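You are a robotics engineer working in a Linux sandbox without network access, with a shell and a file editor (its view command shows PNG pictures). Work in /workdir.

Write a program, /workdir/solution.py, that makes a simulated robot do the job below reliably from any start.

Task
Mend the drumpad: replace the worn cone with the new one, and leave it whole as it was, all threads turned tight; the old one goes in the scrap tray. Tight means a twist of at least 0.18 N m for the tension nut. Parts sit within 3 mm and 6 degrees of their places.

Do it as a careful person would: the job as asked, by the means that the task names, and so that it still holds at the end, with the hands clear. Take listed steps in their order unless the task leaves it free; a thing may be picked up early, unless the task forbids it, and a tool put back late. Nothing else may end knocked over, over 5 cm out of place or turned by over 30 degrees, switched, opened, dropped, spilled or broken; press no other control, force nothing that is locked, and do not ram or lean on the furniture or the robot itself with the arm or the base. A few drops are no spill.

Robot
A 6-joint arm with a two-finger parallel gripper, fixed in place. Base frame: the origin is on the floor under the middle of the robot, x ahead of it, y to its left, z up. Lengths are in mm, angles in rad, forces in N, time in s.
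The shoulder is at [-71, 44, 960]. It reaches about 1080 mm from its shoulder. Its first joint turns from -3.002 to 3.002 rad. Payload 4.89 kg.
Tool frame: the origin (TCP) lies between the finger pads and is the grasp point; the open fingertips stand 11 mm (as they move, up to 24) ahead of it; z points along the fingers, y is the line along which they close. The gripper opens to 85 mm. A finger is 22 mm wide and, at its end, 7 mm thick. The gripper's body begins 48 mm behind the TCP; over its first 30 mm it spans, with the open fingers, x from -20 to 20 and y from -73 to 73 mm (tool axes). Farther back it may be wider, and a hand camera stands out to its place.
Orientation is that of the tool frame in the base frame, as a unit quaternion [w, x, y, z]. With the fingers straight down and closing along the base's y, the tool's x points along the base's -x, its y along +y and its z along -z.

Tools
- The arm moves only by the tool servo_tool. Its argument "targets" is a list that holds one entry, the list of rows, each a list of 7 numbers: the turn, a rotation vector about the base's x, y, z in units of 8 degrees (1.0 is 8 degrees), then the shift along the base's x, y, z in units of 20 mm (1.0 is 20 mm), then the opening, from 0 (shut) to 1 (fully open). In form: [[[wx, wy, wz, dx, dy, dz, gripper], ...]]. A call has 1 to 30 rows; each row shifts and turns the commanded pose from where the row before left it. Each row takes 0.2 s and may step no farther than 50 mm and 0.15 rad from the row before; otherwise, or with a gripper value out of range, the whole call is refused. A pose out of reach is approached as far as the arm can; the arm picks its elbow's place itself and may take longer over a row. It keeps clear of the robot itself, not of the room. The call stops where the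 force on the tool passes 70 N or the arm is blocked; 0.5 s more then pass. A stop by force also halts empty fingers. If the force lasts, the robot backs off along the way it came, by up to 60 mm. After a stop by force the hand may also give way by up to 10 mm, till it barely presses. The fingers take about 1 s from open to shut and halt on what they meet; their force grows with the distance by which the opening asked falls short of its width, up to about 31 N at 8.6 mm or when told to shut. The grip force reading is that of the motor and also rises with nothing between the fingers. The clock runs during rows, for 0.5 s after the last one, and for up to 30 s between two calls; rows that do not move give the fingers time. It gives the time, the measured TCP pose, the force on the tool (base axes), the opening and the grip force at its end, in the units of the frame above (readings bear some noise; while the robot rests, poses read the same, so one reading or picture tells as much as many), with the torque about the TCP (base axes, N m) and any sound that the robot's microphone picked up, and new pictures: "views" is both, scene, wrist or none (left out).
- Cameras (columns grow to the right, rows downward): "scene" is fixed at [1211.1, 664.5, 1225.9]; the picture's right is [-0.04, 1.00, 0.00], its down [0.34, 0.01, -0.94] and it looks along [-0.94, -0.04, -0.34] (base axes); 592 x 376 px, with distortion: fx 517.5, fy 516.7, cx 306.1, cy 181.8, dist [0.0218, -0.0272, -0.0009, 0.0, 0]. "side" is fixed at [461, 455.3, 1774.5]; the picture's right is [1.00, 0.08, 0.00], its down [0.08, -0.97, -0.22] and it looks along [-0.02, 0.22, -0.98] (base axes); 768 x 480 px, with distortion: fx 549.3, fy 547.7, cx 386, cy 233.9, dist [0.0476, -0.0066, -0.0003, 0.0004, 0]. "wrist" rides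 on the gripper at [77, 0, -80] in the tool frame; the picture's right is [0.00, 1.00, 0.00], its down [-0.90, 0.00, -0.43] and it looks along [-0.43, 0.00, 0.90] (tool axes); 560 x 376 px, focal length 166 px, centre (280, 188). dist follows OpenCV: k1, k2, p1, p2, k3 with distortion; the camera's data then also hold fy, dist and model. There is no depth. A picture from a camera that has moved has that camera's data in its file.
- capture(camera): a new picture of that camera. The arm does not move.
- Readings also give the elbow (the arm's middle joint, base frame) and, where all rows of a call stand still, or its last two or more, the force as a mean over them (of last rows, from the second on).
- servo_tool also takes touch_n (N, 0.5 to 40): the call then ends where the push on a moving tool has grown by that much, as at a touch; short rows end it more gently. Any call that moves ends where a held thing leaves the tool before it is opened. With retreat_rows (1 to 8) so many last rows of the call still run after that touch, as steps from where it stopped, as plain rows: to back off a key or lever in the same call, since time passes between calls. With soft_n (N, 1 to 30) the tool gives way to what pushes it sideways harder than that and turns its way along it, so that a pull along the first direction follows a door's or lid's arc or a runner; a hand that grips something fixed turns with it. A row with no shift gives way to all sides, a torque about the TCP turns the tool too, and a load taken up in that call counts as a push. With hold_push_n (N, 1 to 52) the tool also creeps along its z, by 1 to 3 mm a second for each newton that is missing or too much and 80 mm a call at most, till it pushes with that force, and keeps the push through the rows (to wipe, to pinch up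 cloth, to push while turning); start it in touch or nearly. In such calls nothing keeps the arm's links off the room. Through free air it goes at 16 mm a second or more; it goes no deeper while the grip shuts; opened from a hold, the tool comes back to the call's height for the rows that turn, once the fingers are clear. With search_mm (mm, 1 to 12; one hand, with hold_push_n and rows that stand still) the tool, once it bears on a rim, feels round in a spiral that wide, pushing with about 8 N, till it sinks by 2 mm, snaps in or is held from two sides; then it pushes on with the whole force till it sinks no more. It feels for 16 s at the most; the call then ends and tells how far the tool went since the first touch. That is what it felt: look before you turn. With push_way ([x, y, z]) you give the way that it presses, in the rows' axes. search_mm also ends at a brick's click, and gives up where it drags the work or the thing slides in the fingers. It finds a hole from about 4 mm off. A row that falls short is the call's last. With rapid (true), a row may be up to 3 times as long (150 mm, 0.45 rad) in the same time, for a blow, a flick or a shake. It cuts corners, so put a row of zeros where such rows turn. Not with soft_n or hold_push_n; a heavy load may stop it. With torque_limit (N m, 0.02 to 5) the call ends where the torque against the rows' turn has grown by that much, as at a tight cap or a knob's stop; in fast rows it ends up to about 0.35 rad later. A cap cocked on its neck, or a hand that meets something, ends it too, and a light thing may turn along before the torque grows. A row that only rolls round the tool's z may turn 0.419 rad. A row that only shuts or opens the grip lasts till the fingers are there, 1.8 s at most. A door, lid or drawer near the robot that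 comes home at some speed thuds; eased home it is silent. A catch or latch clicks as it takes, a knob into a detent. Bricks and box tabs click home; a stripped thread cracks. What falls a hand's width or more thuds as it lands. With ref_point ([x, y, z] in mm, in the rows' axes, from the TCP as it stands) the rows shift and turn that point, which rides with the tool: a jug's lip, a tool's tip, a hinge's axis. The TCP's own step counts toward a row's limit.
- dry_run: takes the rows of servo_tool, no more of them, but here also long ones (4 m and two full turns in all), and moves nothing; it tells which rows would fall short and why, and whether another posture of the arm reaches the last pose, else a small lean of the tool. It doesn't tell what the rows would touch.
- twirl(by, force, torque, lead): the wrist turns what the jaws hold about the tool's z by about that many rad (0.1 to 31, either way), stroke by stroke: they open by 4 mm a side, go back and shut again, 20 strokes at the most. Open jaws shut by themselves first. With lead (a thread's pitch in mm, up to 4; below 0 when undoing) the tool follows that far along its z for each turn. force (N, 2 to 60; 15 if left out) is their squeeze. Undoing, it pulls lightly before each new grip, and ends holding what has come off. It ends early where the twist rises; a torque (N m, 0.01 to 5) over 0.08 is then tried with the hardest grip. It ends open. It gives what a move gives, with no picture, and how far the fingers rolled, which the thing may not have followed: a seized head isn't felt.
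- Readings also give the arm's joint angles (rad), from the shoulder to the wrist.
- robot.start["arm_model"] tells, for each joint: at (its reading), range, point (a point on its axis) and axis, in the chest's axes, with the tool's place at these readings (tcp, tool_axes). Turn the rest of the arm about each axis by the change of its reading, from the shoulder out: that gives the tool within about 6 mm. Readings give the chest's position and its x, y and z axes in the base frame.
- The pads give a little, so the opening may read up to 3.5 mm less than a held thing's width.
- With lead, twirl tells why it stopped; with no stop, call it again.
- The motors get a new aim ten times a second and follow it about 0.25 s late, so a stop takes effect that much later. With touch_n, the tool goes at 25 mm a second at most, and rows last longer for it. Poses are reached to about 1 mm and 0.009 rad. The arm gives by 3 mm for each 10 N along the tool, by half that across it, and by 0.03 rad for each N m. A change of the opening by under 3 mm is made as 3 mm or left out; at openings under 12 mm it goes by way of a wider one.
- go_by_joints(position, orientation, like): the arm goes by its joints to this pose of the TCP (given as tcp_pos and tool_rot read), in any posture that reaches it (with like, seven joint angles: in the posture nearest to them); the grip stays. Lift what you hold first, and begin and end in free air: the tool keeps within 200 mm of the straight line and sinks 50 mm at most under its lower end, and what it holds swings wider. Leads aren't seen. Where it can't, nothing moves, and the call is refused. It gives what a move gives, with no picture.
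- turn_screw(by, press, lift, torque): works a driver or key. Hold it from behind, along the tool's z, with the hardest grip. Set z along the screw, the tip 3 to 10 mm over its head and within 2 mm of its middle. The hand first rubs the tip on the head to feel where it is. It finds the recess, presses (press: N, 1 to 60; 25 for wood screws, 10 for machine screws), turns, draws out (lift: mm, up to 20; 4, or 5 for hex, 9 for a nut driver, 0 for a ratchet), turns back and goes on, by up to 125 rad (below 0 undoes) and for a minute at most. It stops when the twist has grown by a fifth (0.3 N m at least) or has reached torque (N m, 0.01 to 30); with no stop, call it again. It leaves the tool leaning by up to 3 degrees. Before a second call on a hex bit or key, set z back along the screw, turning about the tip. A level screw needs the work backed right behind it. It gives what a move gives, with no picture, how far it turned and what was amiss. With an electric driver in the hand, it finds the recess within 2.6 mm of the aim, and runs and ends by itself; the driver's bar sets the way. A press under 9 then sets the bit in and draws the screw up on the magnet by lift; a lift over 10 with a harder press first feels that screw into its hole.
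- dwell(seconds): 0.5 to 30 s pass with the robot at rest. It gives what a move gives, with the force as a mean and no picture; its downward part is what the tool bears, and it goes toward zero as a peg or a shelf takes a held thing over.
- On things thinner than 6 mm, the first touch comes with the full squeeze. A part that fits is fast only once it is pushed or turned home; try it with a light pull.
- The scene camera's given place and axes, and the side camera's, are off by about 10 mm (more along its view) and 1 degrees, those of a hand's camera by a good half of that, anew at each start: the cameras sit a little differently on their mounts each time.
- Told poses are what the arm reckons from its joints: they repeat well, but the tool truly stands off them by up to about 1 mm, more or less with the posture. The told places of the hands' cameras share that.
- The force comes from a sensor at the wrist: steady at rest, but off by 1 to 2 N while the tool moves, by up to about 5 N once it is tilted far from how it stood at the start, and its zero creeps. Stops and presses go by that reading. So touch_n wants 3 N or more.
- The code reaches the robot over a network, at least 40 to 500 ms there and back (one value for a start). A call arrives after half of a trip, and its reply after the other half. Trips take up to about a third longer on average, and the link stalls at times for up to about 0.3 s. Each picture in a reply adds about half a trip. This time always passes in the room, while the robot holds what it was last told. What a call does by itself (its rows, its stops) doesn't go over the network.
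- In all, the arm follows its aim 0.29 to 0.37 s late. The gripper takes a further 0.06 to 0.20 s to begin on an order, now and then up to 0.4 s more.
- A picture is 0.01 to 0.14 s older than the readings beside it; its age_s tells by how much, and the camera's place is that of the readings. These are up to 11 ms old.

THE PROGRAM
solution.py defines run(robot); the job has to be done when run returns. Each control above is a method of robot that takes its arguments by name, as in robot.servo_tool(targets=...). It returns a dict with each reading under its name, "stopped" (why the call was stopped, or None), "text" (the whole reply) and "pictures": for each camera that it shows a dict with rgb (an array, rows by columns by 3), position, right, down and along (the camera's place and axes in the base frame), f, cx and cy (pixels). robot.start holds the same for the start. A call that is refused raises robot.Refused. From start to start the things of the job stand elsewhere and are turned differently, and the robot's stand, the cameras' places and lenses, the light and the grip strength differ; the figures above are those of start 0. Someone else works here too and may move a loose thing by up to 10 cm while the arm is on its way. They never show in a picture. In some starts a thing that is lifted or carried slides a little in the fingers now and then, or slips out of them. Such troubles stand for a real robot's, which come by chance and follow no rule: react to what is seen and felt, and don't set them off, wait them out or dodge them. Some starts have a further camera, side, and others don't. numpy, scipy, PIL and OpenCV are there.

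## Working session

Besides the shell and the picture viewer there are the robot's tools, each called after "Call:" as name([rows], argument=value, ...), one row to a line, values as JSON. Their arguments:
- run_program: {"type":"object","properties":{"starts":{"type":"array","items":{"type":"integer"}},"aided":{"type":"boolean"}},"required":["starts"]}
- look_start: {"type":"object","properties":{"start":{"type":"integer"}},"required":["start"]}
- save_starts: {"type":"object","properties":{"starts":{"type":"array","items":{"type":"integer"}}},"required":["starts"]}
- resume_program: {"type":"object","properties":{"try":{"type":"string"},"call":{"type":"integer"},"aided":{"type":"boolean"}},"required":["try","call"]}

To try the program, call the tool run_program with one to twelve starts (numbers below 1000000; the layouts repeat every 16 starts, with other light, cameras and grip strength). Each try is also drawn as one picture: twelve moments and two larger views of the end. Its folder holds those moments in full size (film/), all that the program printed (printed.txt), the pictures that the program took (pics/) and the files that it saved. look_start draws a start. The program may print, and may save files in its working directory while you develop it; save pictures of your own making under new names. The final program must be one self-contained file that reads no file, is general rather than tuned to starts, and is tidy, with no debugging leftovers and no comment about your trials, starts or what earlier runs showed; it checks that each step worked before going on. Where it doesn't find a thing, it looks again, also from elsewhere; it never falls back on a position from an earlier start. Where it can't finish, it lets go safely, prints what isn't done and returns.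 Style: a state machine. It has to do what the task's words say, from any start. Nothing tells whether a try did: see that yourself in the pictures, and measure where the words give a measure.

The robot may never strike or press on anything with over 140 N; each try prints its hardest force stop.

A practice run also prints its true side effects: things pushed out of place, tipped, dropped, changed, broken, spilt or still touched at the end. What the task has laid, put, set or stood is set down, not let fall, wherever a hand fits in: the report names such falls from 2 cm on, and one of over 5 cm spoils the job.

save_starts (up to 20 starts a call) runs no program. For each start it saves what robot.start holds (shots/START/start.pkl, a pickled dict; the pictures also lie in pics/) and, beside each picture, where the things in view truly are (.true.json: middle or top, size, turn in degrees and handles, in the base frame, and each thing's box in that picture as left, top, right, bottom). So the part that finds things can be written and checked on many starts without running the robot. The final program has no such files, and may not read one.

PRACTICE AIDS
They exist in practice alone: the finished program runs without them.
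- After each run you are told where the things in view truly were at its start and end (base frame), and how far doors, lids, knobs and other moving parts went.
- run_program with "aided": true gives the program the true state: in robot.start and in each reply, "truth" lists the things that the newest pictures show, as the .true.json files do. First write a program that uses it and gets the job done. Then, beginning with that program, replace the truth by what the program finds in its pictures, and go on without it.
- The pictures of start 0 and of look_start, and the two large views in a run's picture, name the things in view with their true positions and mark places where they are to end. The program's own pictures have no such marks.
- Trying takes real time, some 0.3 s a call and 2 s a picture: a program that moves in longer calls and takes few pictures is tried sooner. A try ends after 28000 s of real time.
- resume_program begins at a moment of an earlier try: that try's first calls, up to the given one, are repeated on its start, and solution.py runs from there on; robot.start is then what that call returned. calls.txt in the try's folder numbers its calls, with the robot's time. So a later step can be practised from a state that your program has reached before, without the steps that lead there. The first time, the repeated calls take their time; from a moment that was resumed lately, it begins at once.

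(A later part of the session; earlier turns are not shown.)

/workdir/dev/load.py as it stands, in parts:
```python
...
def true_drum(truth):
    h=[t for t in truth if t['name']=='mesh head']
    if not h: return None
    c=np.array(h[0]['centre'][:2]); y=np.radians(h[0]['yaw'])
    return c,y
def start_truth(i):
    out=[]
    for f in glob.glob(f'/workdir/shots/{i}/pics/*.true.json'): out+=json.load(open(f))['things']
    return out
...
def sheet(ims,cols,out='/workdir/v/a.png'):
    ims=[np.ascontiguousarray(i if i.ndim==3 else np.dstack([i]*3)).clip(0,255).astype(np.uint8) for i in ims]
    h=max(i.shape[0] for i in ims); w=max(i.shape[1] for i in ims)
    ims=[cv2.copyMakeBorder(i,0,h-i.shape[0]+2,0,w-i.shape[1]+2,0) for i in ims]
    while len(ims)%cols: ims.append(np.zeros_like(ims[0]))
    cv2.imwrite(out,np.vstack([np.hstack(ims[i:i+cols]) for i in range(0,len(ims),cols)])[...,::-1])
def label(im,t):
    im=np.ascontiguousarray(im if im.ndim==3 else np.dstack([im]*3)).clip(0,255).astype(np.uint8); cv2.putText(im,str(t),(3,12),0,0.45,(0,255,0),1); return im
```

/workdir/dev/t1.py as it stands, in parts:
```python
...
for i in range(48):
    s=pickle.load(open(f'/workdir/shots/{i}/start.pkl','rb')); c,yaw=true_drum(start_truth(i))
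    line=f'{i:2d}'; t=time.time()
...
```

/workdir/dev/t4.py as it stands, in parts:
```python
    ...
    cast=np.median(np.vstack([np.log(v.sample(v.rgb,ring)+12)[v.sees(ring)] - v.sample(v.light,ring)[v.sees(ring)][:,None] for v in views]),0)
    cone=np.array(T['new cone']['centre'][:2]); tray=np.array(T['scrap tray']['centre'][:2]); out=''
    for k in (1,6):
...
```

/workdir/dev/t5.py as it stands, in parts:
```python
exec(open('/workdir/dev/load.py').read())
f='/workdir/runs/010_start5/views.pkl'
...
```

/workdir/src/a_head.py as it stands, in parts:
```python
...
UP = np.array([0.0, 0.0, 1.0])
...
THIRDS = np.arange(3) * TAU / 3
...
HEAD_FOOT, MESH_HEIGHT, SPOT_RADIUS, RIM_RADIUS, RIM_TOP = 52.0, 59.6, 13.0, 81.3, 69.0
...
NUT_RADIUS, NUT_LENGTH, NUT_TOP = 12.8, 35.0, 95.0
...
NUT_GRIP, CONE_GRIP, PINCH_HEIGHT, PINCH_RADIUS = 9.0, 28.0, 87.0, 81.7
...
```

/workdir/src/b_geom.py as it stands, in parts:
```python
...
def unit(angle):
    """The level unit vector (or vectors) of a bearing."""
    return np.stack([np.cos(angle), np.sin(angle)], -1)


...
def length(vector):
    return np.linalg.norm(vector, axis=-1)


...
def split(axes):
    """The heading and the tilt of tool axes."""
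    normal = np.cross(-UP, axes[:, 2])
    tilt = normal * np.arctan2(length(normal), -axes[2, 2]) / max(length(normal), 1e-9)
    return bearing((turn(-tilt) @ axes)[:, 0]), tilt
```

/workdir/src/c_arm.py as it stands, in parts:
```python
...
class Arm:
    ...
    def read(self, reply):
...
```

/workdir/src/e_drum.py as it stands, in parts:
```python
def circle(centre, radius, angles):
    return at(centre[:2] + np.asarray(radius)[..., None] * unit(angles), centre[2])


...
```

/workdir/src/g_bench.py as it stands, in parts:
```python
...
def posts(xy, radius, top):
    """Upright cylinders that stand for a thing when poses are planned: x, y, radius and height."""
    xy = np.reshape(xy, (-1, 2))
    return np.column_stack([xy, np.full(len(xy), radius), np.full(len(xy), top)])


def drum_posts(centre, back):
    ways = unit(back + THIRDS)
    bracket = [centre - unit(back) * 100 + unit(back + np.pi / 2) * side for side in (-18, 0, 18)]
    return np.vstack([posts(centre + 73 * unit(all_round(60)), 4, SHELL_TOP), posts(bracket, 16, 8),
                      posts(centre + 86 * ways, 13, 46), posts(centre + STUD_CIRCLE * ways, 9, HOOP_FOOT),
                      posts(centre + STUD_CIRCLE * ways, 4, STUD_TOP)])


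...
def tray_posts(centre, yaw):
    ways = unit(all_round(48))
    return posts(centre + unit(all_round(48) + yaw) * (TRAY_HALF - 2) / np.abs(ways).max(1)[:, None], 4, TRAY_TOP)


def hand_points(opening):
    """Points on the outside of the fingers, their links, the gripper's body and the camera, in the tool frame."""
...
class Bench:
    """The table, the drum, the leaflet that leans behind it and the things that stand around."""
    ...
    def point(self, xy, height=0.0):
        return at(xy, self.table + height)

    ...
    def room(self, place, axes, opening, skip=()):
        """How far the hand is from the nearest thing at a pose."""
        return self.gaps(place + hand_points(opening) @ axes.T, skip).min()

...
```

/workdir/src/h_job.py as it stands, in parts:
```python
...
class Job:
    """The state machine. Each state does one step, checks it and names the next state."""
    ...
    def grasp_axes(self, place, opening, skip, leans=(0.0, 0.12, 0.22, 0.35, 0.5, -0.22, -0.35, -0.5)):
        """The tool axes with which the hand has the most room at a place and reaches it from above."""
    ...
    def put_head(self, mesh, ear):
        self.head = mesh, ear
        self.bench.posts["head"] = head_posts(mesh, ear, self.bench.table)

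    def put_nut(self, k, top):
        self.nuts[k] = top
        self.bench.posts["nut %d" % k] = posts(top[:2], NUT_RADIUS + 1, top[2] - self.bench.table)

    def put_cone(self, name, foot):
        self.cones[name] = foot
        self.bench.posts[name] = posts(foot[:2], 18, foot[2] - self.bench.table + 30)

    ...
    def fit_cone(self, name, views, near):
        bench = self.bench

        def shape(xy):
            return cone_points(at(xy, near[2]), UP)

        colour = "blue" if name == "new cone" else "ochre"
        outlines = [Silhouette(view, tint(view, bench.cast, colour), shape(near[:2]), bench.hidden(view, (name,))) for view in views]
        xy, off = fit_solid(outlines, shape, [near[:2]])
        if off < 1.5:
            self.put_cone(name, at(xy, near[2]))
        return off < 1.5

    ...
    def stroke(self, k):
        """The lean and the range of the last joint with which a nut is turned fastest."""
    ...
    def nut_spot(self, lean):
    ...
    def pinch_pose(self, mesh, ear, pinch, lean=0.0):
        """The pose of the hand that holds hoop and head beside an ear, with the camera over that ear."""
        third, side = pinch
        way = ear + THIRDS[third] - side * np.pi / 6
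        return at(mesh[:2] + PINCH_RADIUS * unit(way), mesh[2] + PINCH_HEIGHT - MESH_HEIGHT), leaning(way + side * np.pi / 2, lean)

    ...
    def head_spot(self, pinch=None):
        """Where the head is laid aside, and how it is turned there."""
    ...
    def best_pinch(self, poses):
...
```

```bash
cd /workdir; cat > dev/plan.py <<'E'
exec(open('/workdir/dev/load.py').read())
import sys
FOOT={0:170,1:163,2:156,3:184,4:175,5:168,6:149,7:135,8:161,9:168,10:138,11:157,12:165,13:129,14:150,15:177}
class R: pass
def make(i):
    s=pickle.load(open(f'/workdir/shots/{i}/start.pkl','rb')); T=start_truth(i)+start_truth(i+16)+start_truth(i+32); c,yaw=true_drum(T)
    for f in glob.glob(f'/workdir/runs/*_start{i}/views.pkl'):
        for v in pickle.load(open(f,'rb')): T+=v[4]
    r=R(); r.start=s; j=Job(r); b=j.bench=Bench.__new__(Bench)
    b.centre,b.table,b.back,b.foot,b.slant,b.left,b.front,b.right=c,740.,yaw+np.pi/2,FOOT[i],0.,295,200,378
    b.frame=np.array([unit(b.back-np.pi/2),unit(b.back)]).T; b.studs=c+100*unit(b.back+THIRDS); b.posts={'drum':drum_posts(c,b.back)}
    j.put_head(b.point(c,MESH_HEIGHT),b.back)
    for k in range(3): j.put_nut(k,b.point(b.studs[k],NUT_TOP))
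    t=[t for t in T if t['name']=='scrap tray'][0]; j.tray=np.array((t.get('centre') or t['top'])[:2]); b.posts['tray']=tray_posts(j.tray,np.radians(t['yaw']))
    j.put_cone('new cone',b.point(np.array([t for t in T if t['name']=='new cone'][0]['centre'][:2])))
    return j
if __name__=='__main__':
  ims=[]
  for i in range(16):
    t0=time.time(); j=make(i); b=j.bench; L=lambda p:np.round((p[:2]-b.centre)@b.frame); out=f'{i}:'
    for k in range(3):
        j.k=k; st=j.stroke(k); del b.posts['nut %d'%k]; p,ax=j.nut_spot(st[0]); j.put_nut(k,p-UP*NUT_GRIP); out+=f' {np.array(st)} {L(p)}'
    j.pinch=j.best_pinch([j.head]); xy,ear=j.head_spot(j.pinch); j.put_head(b.point(xy,7.6),ear); out+=f' head {L(xy)} {np.degrees(ear-b.back):.0f} {j.pinch}'
    hands=[(j.pinch_pose(*j.head,j.pinch),30)]
    for p,o,sk in ((j.cones['new cone']+UP*28,51,('new cone',)),(b.point(j.tray,32),46,()),(b.point(b.centre,49),51,())):
        ax=j.grasp_axes(p,o,sk); out+=f' | room {b.room(p,ax,o,sk):.0f} lean {length(split(ax)[1]):.2f}'; hands.append(((p,ax),o))
    print(out,'%.1fs'%(time.time()-t0))
    im=np.full((330,470,3),255,np.uint8); px=lambda p:tuple(np.round(((np.asarray(p)[:2]-b.centre)@b.frame*(1,-1)+(310,200))*0.72).astype(int))
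    cv2.rectangle(im,(11,int((200-b.foot)*.72)),(500,288),(0,0,0))
    for n,P in b.posts.items():
        for q in P: cv2.circle(im,px(q),int(q[2]*.72),{'t':(255,0,0),'n':(0,0,255)}.get(n[0],(90,90,90)),1)
    for (p,ax),o in hands[:2]:
        for q in p+hand_points(o)@ax.T:
            if q[2]<p[2]+100: cv2.circle(im,px(q),1,(0,160,0),-1)
    ims.append(label(im,i))
  sheet(ims,4)
E
python dev/plan.py
```

```text
0: [ 0.   -2.85  2.85] [-106.  106.] [ 0.   -2.85  2.85] [-141.   42.] [ 0.   -2.85  2.85] [  28. -170.] head [ 177. -134.] 0 (1, 1) | room 14 lean 0.00 | room 12 lean 0.00 | room 16 lean 0.00 0.4s
1: [ 0.   -2.85  2.85] [-130.  100.] [ 0.   -2.85  2.85] [ -90. -120.] [ 0.28 -1.42  1.14] [-160. -120.] head [ 140. -140.] 0 (1, 1) | room 6 lean 0.12 | room 12 lean 0.00 | room 16 lean 0.00 0.4s
2: [ 0.   -2.85  2.85] [113.  85.] [ 0.   -2.85  2.85] [-113. -113.] [ 0.   -2.85  2.85] [ 106. -134.] head [205. -21.] 45 (1, 1) | room 15 lean 0.00 | room 12 lean 0.00 | room 16 lean 0.00 0.4s
3: [ 0.   -2.85  2.85] [-57. 127.] [ 0.   -2.85  2.85] [ -85. -127.] [ 0.   -2.85  2.85] [   0. -170.] head [ 163. -148.] 0 (1, 1) | room 22 lean 0.00 | room 12 lean 0.00 | room 16 lean 0.00 0.3s
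4: [ 0.   -2.85  2.85] [-85. 113.] [ 0.   -2.85  2.85] [ -92. -120.] [ 0.   -2.85  2.85] [  57. -156.] head [198. -99.] 0 (1, 1) | room 24 lean 0.00 | room 12 lean 0.00 | room 16 lean 0.00 0.3s
5: [ 0.   -2.85  2.85] [-106.  106.] [ 0.   -2.85  2.85] [-141.   42.] [ 0.   -2.85  2.85] [ 113. -113.] head [191.  21.] 60 (1, 1) | room 29 lean 0.00 | room 12 lean 0.00 | room 16 lean 0.00 0.3s
6: [ 0.   -2.85  2.85] [-120.   78.] [ 0.   -2.85  2.85] [-141.   -0.] [ 0.   -2.85  2.85] [ 113. -113.] head [191.  21.] 60 (1, 1) | room 37 lean 0.00 | room 12 lean 0.00 | room 16 lean 0.00 0.4s
7: [ 0.   -2.85  2.85] [-127.   71.] [ 0.   -2.85  2.85] [-205.  -78.] [ 0.   -2.85  2.85] [   0. -170.] head [ 163. -148.] 0 (1, 1) | room 28 lean 0.00 | room 12 lean 0.00 | room 16 lean 0.00 0.3s
8: [ 0.   -2.85  2.85] [-148.   21.] [ 0.   -2.85  2.85] [-212.  -14.] [ 0.   -2.85  2.85] [ 113. -113.] head [191.  21.] 60 (1, 1) | room 15 lean 0.00 | room 12 lean 0.00 | room 16 lean 0.00 0.4s
9: [ 0.   -2.85  2.85] [-106.  106.] [ 0.   -2.85  2.85] [-141.  -14.] [ 0.   -2.85  2.85] [ -85. -127.] head [ 177. -134.] 0 (1, 1) | room 46 lean 0.00 | room 12 lean 0.00 | room 16 lean 0.00 0.3sTraceback (most recent call last):
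  File "/workdir/dev/plan.py", line 22, in <module>
    j.k=k; st=j.stroke(k); del b.posts['nut %d'%k]; p,ax=j.nut_spot(st[0]); j.put_nut(k,p-UP*NUT_GRIP); out+=f' {np.array(st)} {L(p)}'
                                                         ~~~~~~~~~~^^^^^^^
  File "/workdir/src/h_job.py", line 251, in nut_spot
    keep = length(places - self.head_spot()[0]) > 150
                           ~~~~~~~~~~~~~~^^
  File "/workdir/src/h_job.py", line 379, in head_spot
    raise Trouble("the table has no room for the head")
Trouble: the table has no room for the head
```

View /workdir/v/a.png

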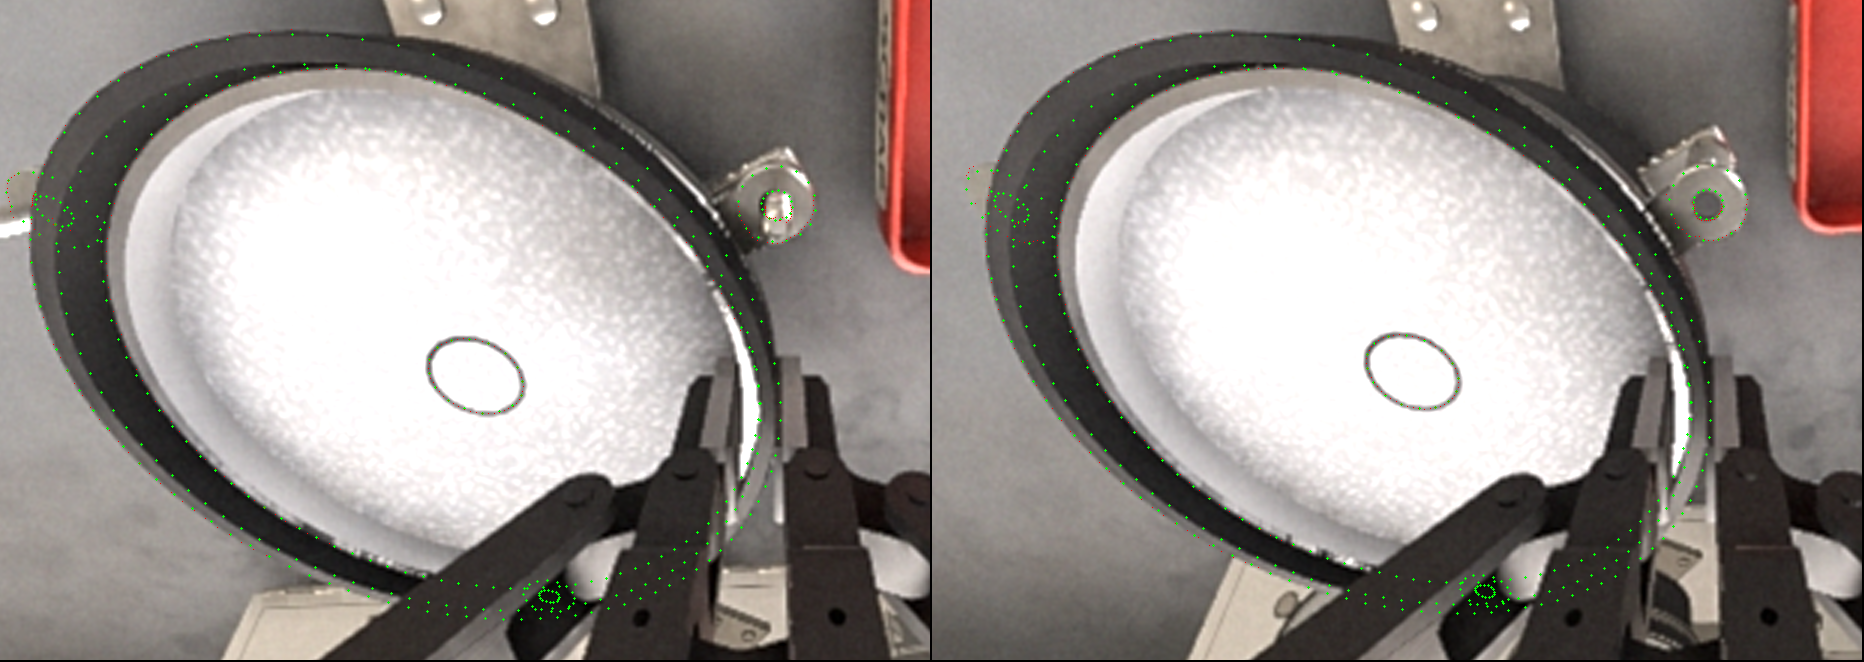

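```bash
cd /workdir; ls; wc -l src/*; cat src/a_head.py src/b_geom.py src/c_arm.py
```

```text
dev
overview.py
pics
runs
shots
solution.py
src
start0
v
   35 src/a_head.py
   50 src/b_geom.py
  159 src/c_arm.py
  107 src/d_view.py
  172 src/e_drum.py
   92 src/f_things.py
  103 src/g_bench.py
  543 src/h_job.py
 1261 total
"""Mends a mesh drumpad: takes it apart, swaps the worn cone for the new one and builds it up again.

Lengths are in mm and angles in rad. Heights of the parts count from the table top, with the drum whole.
"""
from copy import copy
from itertools import product

import cv2
import numpy as np
from scipy import ndimage
from scipy.optimize import least_squares
from scipy.spatial.distance import cdist
from scipy.spatial.transform import Rotation

UP = np.array([0.0, 0.0, 1.0])
TAU = 2 * np.pi
THIRDS = np.arange(3) * TAU / 3

CAMERA_PLACE = np.array([77.0, 0.0, -80.0])
CAMERA_AXES = np.array([[0.0, 1.0, 0.0], [-0.903, 0.0, -0.43], [-0.43, 0.0, 0.903]]).T

USUAL_TABLE = 740.0
SHELL_RADIUS, SHELL_TOP, SEAT_HEIGHT = 76.0, 59.0, 21.0
HEAD_FOOT, MESH_HEIGHT, SPOT_RADIUS, RIM_RADIUS, RIM_TOP = 52.0, 59.6, 13.0, 81.3, 69.0
HOOP_FOOT, HOOP_TOP, HOOP_RADIUS, EAR_TOP, EAR_RADIUS, HOLE_RADIUS = 56.0, 76.0, 87.0, 60.0, 9.4, 3.7
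STUD_CIRCLE, STUD_TOP, THREAD_LENGTH, PITCH = 100.0, 76.0, 6.0, 1.0
NUT_RADIUS, NUT_LENGTH, NUT_TOP = 12.8, 35.0, 95.0
CONE_PROFILE = ((17.5, 0.0), (17.5, 17.0), (5.0, 36.0))
TRAY_HALF, TRAY_TOP, TRAY_FLOOR = 50.0, 30.0, 4.0
LEAFLET_LEAN, LEAFLET_TOP = 0.505, 270.0

TRAVEL_HEIGHT, SURVEY_HEIGHT, SAFE_HEIGHT = 150.0, 295.0, 340.0
NUT_GRIP, CONE_GRIP, PINCH_HEIGHT, PINCH_RADIUS = 9.0, 28.0, 87.0, 81.7
NUT_OPENING, CONE_OPENING, CONE_SQUEEZE, PINCH_OPENING = 40.0, 51.0, 28.0, 30.0
TIGHT = 0.27

# ---------------------------------------------------------------- geometry

def wrap(angle, period=TAU):
    return (angle + period / 2) % period - period / 2


def unit(angle):
    """The level unit vector (or vectors) of a bearing."""
    return np.stack([np.cos(angle), np.sin(angle)], -1)


def bearing(vector):
    return np.arctan2(vector[..., 1], vector[..., 0])


def length(vector):
    return np.linalg.norm(vector, axis=-1)


def at(xy, z):
    """Points in space from level places and heights."""
    xy = np.asarray(xy, float)[..., :2]
    return np.concatenate([xy, np.broadcast_to(z, xy.shape[:-1])[..., None]], -1)


def turn(vector):
    return Rotation.from_rotvec(vector).as_matrix()


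def turn_between(start, end):
    return Rotation.from_matrix(end @ start.T).as_rotvec()


def attitude(heading, tilt=(0.0, 0.0, 0.0)):
    """Tool axes with the fingers down and the camera toward a heading, then tilted by a rotation vector."""
    return turn(tilt) @ turn(UP * heading) @ np.diag([1.0, -1.0, -1.0])


def leaning(heading, lean):
    """Tool axes with the fingers leaning away from the camera's side, their pads still upright."""
    return attitude(heading, at(unit(heading + np.pi / 2), 0.0) * lean)


def split(axes):
    """The heading and the tilt of tool axes."""
    normal = np.cross(-UP, axes[:, 2])
    tilt = normal * np.arctan2(length(normal), -axes[2, 2]) / max(length(normal), 1e-9)
    return bearing((turn(-tilt) @ axes)[:, 0]), tilt


# ---------------------------------------------------------------- the arm

class Trouble(Exception):
    """A step did not work."""


class Arm:
    """Moves the tool to absolute poses and keeps track of the pose that the robot aims at."""

    WRIST_LIMIT = 2.95

    def __init__(self, robot):
        self.robot = robot
        self.read(robot.start)
        self.aim, self.aim_axes = self.place.copy(), self.axes.copy()
        self.opening = min(self.width, 85.0)
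        model = robot.start["arm_model"]
        joints = np.array(model["point"]) + robot.start["chest position"]
        across = np.array(model["axis"][1])
        self.base, self.shoulder_z = joints[0, :2], joints[1, 2]
        self.span = length(np.cross(joints[3] - joints[1], across)) + length(np.cross(joints[4] - joints[3], across))
        self.side_step = abs((joints[5] - joints[0]) @ across)
        self.wrist_step = abs((joints[6] - joints[5]) @ model["axis"][5])
        self.hand_length = abs((np.array(model["tcp"]) - model["point"][5]) @ model["axis"][6])

    def read(self, reply):
        w, x, y, z = reply["tool_rot"]
        self.reply = reply
        self.place = np.array(reply["tcp_pos"], float)
        self.axes = Rotation.from_quat([x, y, z, w]).as_matrix()
        self.force = np.array(reply.get("mean force", reply["wrist_force"]), float)
        self.twist = float(np.array(reply["wrist_torque"]) @ -UP)
        self.width = reply["width"]
        self.squeeze = reply["finger_force"]
        self.wrist = reply["joint angles"][-1]
        self.stopped = reply["stopped"]

    def plane(self, place, axes):
        """The bearing of the arm's plane at a pose, and how much reach is left there."""
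        wrist = place - self.hand_length * axes[:, 2]
        offset = wrist[:2] - self.base
        radius = max(length(offset), self.side_step + 1.0)
        swing = bearing(offset) - np.arcsin(self.side_step / radius)
        slope = np.arctan2(axes[:2, 2] @ unit(swing), -axes[2, 2])
        inner = np.array([offset @ unit(swing), wrist[2] - self.shoulder_z]) - self.wrist_step * unit(slope)
        return swing, self.span - length(inner)

    def reach_left(self, place, axes):
        return self.plane(place, axes)[1]

    def homeward(self, xy):
        """The heading at which the last joint stands in the middle of its range."""
        return self.plane(at(xy, self.shoulder_z), attitude(0.0))[0] + np.pi

    def wrist_for(self, place, axes):
        return wrap(self.plane(place, axes)[0] + np.pi - split(axes)[0])

    def heading_for(self, xy, wrist):
        return self.homeward(xy) - wrist

    def within_reach(self, place, axes, spare=6.0):
        """A place, drawn toward the base as far as the arm needs."""
        place = np.array(place, float)
        for _ in range(60):
            if self.reach_left(place, axes) >= spare:
                break
            place[:2] += 4.0 * unit(bearing(self.base - place[:2]))
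        return place

    def row(self, shift=(0.0, 0.0, 0.0), spin=(0.0, 0.0, 0.0)):
        return [*(np.asarray(spin) / np.radians(8.0)), *(np.asarray(shift) / 20.0), self.opening / 85.0]

    def send(self, rows, **options):
        """Runs rows and says whether all of them ran."""
        for first in range(0, len(rows), 30):
            part = np.array(rows[first:first + 30], float)
            self.read(self.robot.servo_tool(targets=[part.tolist()], **options))
            for row in part:
                self.aim = self.aim + row[3:6] * 20.0
                self.aim_axes = turn(row[:3] * np.radians(8.0)) @ self.aim_axes
            astray = length(self.place - self.aim) > 12 or length(turn_between(self.axes, self.aim_axes)) > 0.1
            if self.stopped or astray or "out of reach" in self.reply["text"]:
                self.aim, self.aim_axes = self.place.copy(), self.axes.copy()
                return False
        return True

    def rows_through(self, poses):
        rows, place, axes = [], self.aim, self.aim_axes
        for next_place, next_axes in poses:
            rows.append(self.row(next_place - place, turn_between(axes, next_axes)))
            place, axes = next_place, next_axes
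        return rows

    def line(self, start, goal, step, pivot=(0.0, 0.0, 0.0)):
        """Poses that take a point of the tool along a straight line, turning the way that the last joint allows."""
        (heading, tilt), (goal_heading, goal_tilt) = split(start[1]), split(goal[1])
        about = wrap(self.plane(*goal)[0] - self.plane(*start)[0]) - (self.wrist_for(*goal) - self.wrist_for(*start))
        sweep = about + wrap(goal_heading - heading - about)
        first, last = start[0] + start[1] @ pivot, goal[0] + goal[1] @ pivot
        way = length(last - first) + abs(sweep) * length(np.asarray(pivot))
        count = int(np.ceil(max(way / step, (abs(sweep) + length(goal_tilt - tilt)) / 0.14, 1) - 1e-6))
        parts = np.arange(1, count + 1) / count
        turned = [attitude(heading + sweep * part, tilt + (goal_tilt - tilt) * part) for part in parts]
        return [(first + (last - first) * part - axes @ pivot, axes) for part, axes in zip(parts, turned)]

    def trust_reading(self):
        """Pulls the aim toward the measured pose; right only while the tool touches nothing."""
        miss, twist = self.place - self.aim, turn_between(self.aim_axes, self.axes)
        self.aim = self.aim + miss * np.where(np.abs(miss) > 1.2, 0.9, 0.4)
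        self.aim_axes = turn(twist * np.where(np.abs(twist) > 0.012, 0.9, 0.3)) @ self.aim_axes

    def follow(self, poses):
        """A move through free air."""
        if not self.send(self.rows_through(poses)):
            raise Trouble("a move ended early: %s" % (self.stopped or "out of reach"))
        self.trust_reading()

    def move(self, place, axes=None, step=35.0):
        goal = np.asarray(place, float), self.aim_axes if axes is None else axes
        self.follow(self.line((self.aim, self.aim_axes), goal, step))

    def settle(self, place, axes, tolerance=0.5):
        """A move that is repeated until the measured pose agrees."""
        for _ in range(4):
            if length((self.place - place) * (1, 1, 0.4)) < tolerance and length(turn_between(self.axes, axes)) < 0.01:
                return
            self.move(place, axes)

    def swing(self, place, axes):
        """A move along an arc round the base, which keeps the arm off the robot's stand."""
        poses = self.line((self.aim, self.aim_axes), (place, axes), 30.0)
        start, goal = self.aim[:2] - self.base, place[:2] - self.base
        parts = np.arange(1, len(poses) + 1) / len(poses)
        radii = length(start) + (length(goal) - length(start)) * parts
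        arc = self.base + radii[:, None] * unit(bearing(start) + wrap(bearing(goal) - bearing(start)) * parts)
        self.follow([(at(xy, pose[0][2]), pose[1]) for xy, pose in zip(arc, poses)])

    def feel(self, z, force=4.0, step=1.5):
        """A slow move straight up or down; says whether it ended at a touch."""
        count = int(np.ceil(max(abs(z - self.aim[2]) / step, 1)))
        return not self.send([self.row(UP * (z - self.aim[2]) / count)] * count, touch_n=force)

    def roll(self, angle, rise=0.0, pace=0.41, first=(), **options):
        """Turns the hand about the upright through the TCP, clockwise from above, after some first rows."""
        pace = pace if length(split(self.aim_axes)[1]) < 0.03 else min(pace, 0.145)
        count = int(np.ceil(max(abs(angle) / pace, 1)))
        return self.send([*first] + [self.row(UP * rise / count, -UP * angle / count)] * count, **options)

    def grip_row(self, opening):
        self.opening = opening
        return self.row()

    def grip(self, opening):
        self.send([self.grip_row(opening)])

    def rest(self):
        """Stands still for a steady reading."""
        self.send([self.row()] * 2)
```

```bash
cd /workdir; cat src/d_view.py src/e_drum.py
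```

```text
# ---------------------------------------------------------------- pictures

def fingertips(width):
    """How far the fingertips stand ahead of the TCP."""
    return 23.5 - 12.5 * (width / 85.0) ** 2.2


class View:
    """A picture with its camera. A mount is a correction of the camera: a shift and a turn in its own axes."""

    def __init__(self, picture, mount=None, width=None):
        self.rgb = np.ascontiguousarray(picture["rgb"], np.float32)
        self.light = np.log(self.rgb.mean(2) + 12.0)
        self.told_place = np.array(picture["position"], float)
        self.told_axes = np.array([picture[name] for name in ("right", "down", "along")], float).T
        self.focal = np.array([picture["f"], picture.get("fy", picture["f"])])
        self.middle = np.array([picture["cx"], picture["cy"]])
        self.dist = picture.get("dist", np.zeros(5))
        self.remount(np.zeros(6) if mount is None else mount)
        self.clear = np.ones(self.light.shape, np.float32)
        if width is not None:
            self.hide_fingers(width)

    def remount(self, mount):
        self.place = self.told_place + self.told_axes @ mount[:3]
        self.axes = self.told_axes @ turn(mount[3:])

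    def within(self, origin, axes):
        """The same view in the frame of a thing."""
        other = copy(self)
        other.place, other.axes = (self.place - origin) @ axes, axes.T @ self.axes
        return other

    def hide_fingers(self, width):
        """Marks the part of a wrist picture that the gripper covers."""
        half, tip = width / 2, fingertips(width)
        for side in (-1, 1):
            self.hide([(x, side * y, z) for x in (-12, 12) for y in (half - 1.5, half + 9) for z in (tip + 1, tip - 40)])
            self.hide([(x, side * y, z) for x in (-12, 20)
                       for y, z in ((half + 1, tip - 38), (half + 25, tip - 44), (half / 4 + 70, -95), (6, -95))])
        self.hide([(x, y, z) for x in (-12, 36) for y in (-40, 40) for z in (-57, -85)])

    def hide(self, tool_points):
        local = (np.array(tool_points, float) - CAMERA_PLACE) @ CAMERA_AXES
        self.clear[self.cover(self.told_place + local @ self.told_axes.T)] = 0.0

    def cover(self, points):
        """The pixels that a convex thing covers."""
        mask = np.zeros(self.light.shape, np.uint8)
        return cv2.fillConvexPoly(mask, cv2.convexHull(np.round(self.pixels(points)).astype(np.int32)), 1) > 0

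    def pixels(self, points):
        local = (points - self.place) @ self.axes
        depth = np.maximum(local[..., 2], 1.0)
        x, y = np.clip(local[..., 0] / depth, -2, 2), np.clip(local[..., 1] / depth, -2, 2)
        k1, k2, p1, p2, k3 = self.dist
        r2 = np.minimum(x * x + y * y, 1.0)
        gain = 1 + r2 * (k1 + r2 * (k2 + r2 * k3))
        bent = np.stack([x * gain + 2 * p1 * x * y + p2 * (r2 + 2 * x * x),
                         y * gain + 2 * p2 * x * y + p1 * (r2 + 2 * y * y)], -1)
        return bent * self.focal + self.middle - 0.5

    def on_level(self, pixels, z):
        """Where the rays of wrist camera pixels meet a level plane."""
        rays = at((pixels + 0.5 - self.middle) / self.focal, 1.0) @ self.axes.T
        return self.place + rays * ((z - self.place[2]) / np.minimum(rays[..., 2], -1e-3))[..., None]

    def sample(self, image, points):
        """An image's values at points in space."""
        pixels = self.pixels(points).astype(np.float32).reshape(-1, points.shape[-2], 2)
        values = cv2.remap(image, pixels, None, cv2.INTER_LINEAR, borderMode=cv2.BORDER_CONSTANT, borderValue=0)
        return values.reshape(points.shape[:-1] + image.shape[2:])

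    def sees(self, points):
        return self.sample(self.clear, points) > 0.99


def grid(centre, half, step):
    """Level places on a square grid, rows along y and columns along x."""
    ticks = np.arange(-round(half / step), round(half / step) + 1) * step
    return np.stack(np.meshgrid(ticks, ticks), -1) + np.asarray(centre)[:2]


def shifted(image, offset):
    """An image of a grid, read at an offset in cells."""
    matrix = np.array([[1, 0, -offset[0]], [0, 1, -offset[1]]], np.float32)
    return cv2.warpAffine(image, matrix, image.shape[1::-1], borderValue=np.nan)


def peak(score, places):
    index = np.unravel_index(np.argmax(score), score.shape)
    return places[index], float(score[index])


def ring_score(view, places, z):
    """How much each place of a grid looks like the middle of a dark hoop round a light mesh."""
    step = places[0, 1, 0] - places[0, 0, 0]
    light = np.where(view.sees(at(places, z)), view.sample(view.light, at(places, z)), np.nan).astype(np.float32)
    inside = cv2.GaussianBlur(light, (3, 3), 0)
    contrasts = []
    for way in unit(np.arange(20) * TAU / 20) / step:
        ring = np.fmin(shifted(light, way * (HOOP_RADIUS - 4)), shifted(light, way * (HOOP_RADIUS - 1)))
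        contrasts.append(np.minimum(shifted(inside, way * 62), shifted(inside, way * 32)) - ring)
    contrasts = np.sort(np.nan_to_num(np.minimum(contrasts, 0.9)), axis=0)
    return np.maximum(contrasts[1:10].mean(0), 0.0)


def circle(centre, radius, angles):
    return at(centre[:2] + np.asarray(radius)[..., None] * unit(angles), centre[2])


def all_round(count):
    return np.arange(count) * TAU / count


def outline(view, ring, span):
    """Pixels on a ring's outline, within a span of where it is expected, with their weights.

    A ring is a level circle: centre, radius, kind and side. The kind is "lighter" or "darker" (on the outside),
    "either", or "line" for a thin dark stroke. The side is 1 for the part toward the camera, -1 for the rest, 0 for all.
    """
    centre, radius, kind, side = ring
    angles = all_round(144 if radius > 40 else 48)
    pixel = max((centre - view.place) @ view.axes[:, 2], 30.0) / view.focal[0]
    reach = int(3 * span / pixel) + 9
    points = circle(centre, radius + np.arange(-reach, reach + 1)[None, :] * pixel / 3, angles[:, None])
    light = ndimage.gaussian_filter1d(view.sample(view.light, points), 0.7, axis=0, mode="wrap")
    order = 2 if kind == "line" else 1
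    strength = ndimage.gaussian_filter1d(light, 2.4, axis=1, order=order)[:, 8:-8] * 3 ** order
    strength = {"darker": -strength, "either": np.abs(strength)}.get(kind, strength)
    rays, best = np.arange(len(angles)), 1 + np.argmax(strength[:, 1:-1], axis=1)
    before, top, after = (strength[rays, best + k] for k in (-1, 0, 1))
    good = (top > 0.012) & (top > before) & (top > after) & view.sees(points).all(1)
    good &= side * (unit(angles) @ (view.place - centre)[:2] - radius) >= 0
    part = (before - after) / (2 * np.minimum(before + after - 2 * top, -1e-9))
    found = points[rays, best + 8] + part[:, None] * (points[rays, best + 9] - points[rays, best + 8])
    return view.pixels(found[good]), np.sqrt(np.minimum(top[good] / 0.06, 1.0) / len(angles))


def misfit(view, ring, pixels):
    """How far outline pixels lie off a ring, in pixels, with strays toned down."""
    centre, radius = ring[:2]
    points = view.on_level(pixels, centre[2])
    off = (length(points[:, :2] - centre[:2]) - radius) * view.focal[0] / ((points - view.place) @ view.axes[:, 2])
    return off / (1 + (off / 0.5) ** 2) ** 0.25


def circle_score(view, places, z, radius, kind):
    """How clearly a circle's outline shows round each place of a grid."""
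    step = places[0, 1, 0] - places[0, 0, 0]
    pixel = ((at(places.mean((0, 1)), z) - view.place) @ view.axes[:, 2]) / view.focal[0]
    light = np.where(view.sees(at(places, z)), view.sample(view.light, at(places, z)), np.nan).astype(np.float32)
    gap = max(1.2 * pixel, step)
    strengths = []
    for way in unit(all_round(24)) / step:
        inner, outer = shifted(light, way * (radius - gap)), shifted(light, way * (radius + gap))
        strengths.append(np.minimum(inner, outer) - shifted(light, way * radius) if kind == "line" else np.abs(outer - inner))
    return np.nan_to_num(np.clip(strengths, -0.1, 0.25)).mean(0)


def find_spot(view, near, z, half):
    """The middle of a head whose mesh is at z, by the hoop and then by the small circle, and how clear the hoop is."""
    places = grid(near, half + 100, 2.0)
    rough, score = peak(ring_score(view, places, z + 13) * (length(places - near[:2]) < half), places)
    places = grid(rough, 30, 0.5)
    return peak(circle_score(view, places, z, SPOT_RADIUS, "line") * (length(places - rough) < 12), places)[0], score


class RingFit:
    """Fits values to the outlines of rings in some views. Subclasses give the rings and the views for the values."""

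    def __init__(self, views, guess, spread):
        self.views, self.guess, self.spread = views, np.array(guess, float), np.array(spread, float)
        self.values, self.marks = self.guess.copy(), []

    def seen_from(self, values):
        return self.views

    def refine(self, spans, count=None):
        for span in spans:
            self.solve([(v, r, *outline(view, ring, span)) for v, view in enumerate(self.seen_from(self.values))
                        for r, ring in enumerate(self.rings(self.values)[:count])])
        return self

    def misfits(self, values):
        views, rings = self.seen_from(values), self.rings(values)
        return [misfit(views[v], rings[r], pixels) for v, r, pixels, _ in self.marks]

    def solve(self, marks):
        def residuals(change):
            values = self.guess + change * self.spread
            return np.concatenate([off * mark[3] for off, mark in zip(self.misfits(values), marks)] + [change * 0.1])

        self.marks = marks
        self.values = self.guess + least_squares(residuals, (self.values - self.guess) / self.spread).x * self.spread

    def support(self, *rings):
        """The share of some rings' outline that shows where the fit puts it, as a mean over the views."""
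        return sum(np.sum(mark[3][np.abs(off) < 0.55] ** 2)
                   for off, mark in zip(self.misfits(self.values), self.marks) if mark[1] in rings) / len(self.views)


def head_rings(origin):
    """The rings of the hoop and the head, over the point of the table under the drum's middle."""
    return [(origin + UP * MESH_HEIGHT, SPOT_RADIUS, "line", 0),
            (origin + UP * HOOP_TOP, HOOP_RADIUS, "lighter", -1), (origin + UP * RIM_TOP, RIM_RADIUS, "darker", -1)]


def best_third(score, places, centre, angles):
    """The bearing at which three places on the circle of studs score best together."""
    cells = (centre + STUD_CIRCLE * unit(angles[:, None] + THIRDS) - places[0, 0]) / (places[0, 1, 0] - places[0, 0, 0])
    return angles[np.argmax(ndimage.map_coordinates(score, cells.T[::-1], order=1).sum(0))]


class DrumFit(RingFit):
    """The wrist camera's mount (6 values), the foot of the drum (3) and the bearing of a nut, from several sides."""

    def __init__(self, views, foot):
        super().__init__(views, [0] * 6 + [*foot, 0], [6, 6, 6, 0.012, 0.012, 0.012, 30, 30, 30, 0.1])
        spots = [head_rings(at(find_spot(view, foot, foot[2] + MESH_HEIGHT, 40)[0], foot[2]))[0] for view in views]
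        self.solve([(v, 0, *outline(view, spot, 2.0)) for v, (view, spot) in enumerate(zip(views, spots))])
        self.refine((3.0, 2.0), 3)
        places = grid(self.values[6:8], 125, 0.7)
        score = sum(circle_score(view, places, self.values[8] + NUT_TOP, NUT_RADIUS, "either") for view in views)
        self.guess[9] = self.values[9] = best_third(score, places, self.values[6:8], all_round(720)[:240])
        self.refine((2.5, 1.5, 1.2))

    def seen_from(self, values):
        for view in self.views:
            view.remount(values[:6])
        return self.views

    def rings(self, values):
        tops = circle(values[6:9] + UP * NUT_TOP, STUD_CIRCLE, values[9] + THIRDS)
        return head_rings(values[6:9]) + [(top, NUT_RADIUS, "either", 0) for top in tops]

    def set_table(self, z):
        """Takes a felt height of the table; the pictures alone can't tell it from the camera's height."""
        self.guess[8] = self.values[8] = z
        self.spread[8] = 0.003
        self.solve(self.marks)
        self.refine((1.5,))


class NutFit(RingFit):
    """The middle of an upright nut's top."""

    def __init__(self, views, top, spread=(5, 5, 0.05)):
        super().__init__(views, top, spread)
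        self.refine((2.5, 1.5, 1.2))

    def rings(self, values):
        return [(values, NUT_RADIUS, "either", 0)]


class HeadFit(RingFit):
    """The pose of the hoop with the head in it: the middle of the mesh (3 values), the tilt (2) and an ear's bearing."""

    def frame(self, values=None):
        values = self.values if values is None else values
        return values[:3], turn(at(values[3:5], 0.0)) @ turn(UP * values[5])

    def seen_from(self, values):
        return [view.within(*self.frame(values)) for view in self.views]

    def rings(self, values):
        origin = -UP * MESH_HEIGHT
        ears = circle(origin + UP * EAR_TOP, STUD_CIRCLE, THIRDS)
        return (head_rings(origin) + [(origin + UP * HOOP_TOP, RIM_RADIUS + 0.7, "darker", 1)]
                + [(ear, radius, "either", -1) for ear in ears for radius in (HOLE_RADIUS, EAR_RADIUS)])

    def find_ears(self, span):
        places = grid((0, 0), 118, 0.5)
        score = sum(circle_score(view, places, EAR_TOP - MESH_HEIGHT, radius, "either")
                    for view in self.seen_from(self.values) for radius in (HOLE_RADIUS, EAR_RADIUS))
        self.guess[5] = self.values[5] = self.values[5] + best_third(score, places, 0.0, np.arange(-span, span, 0.004))
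        return self.refine((1.5, 1.2))
```

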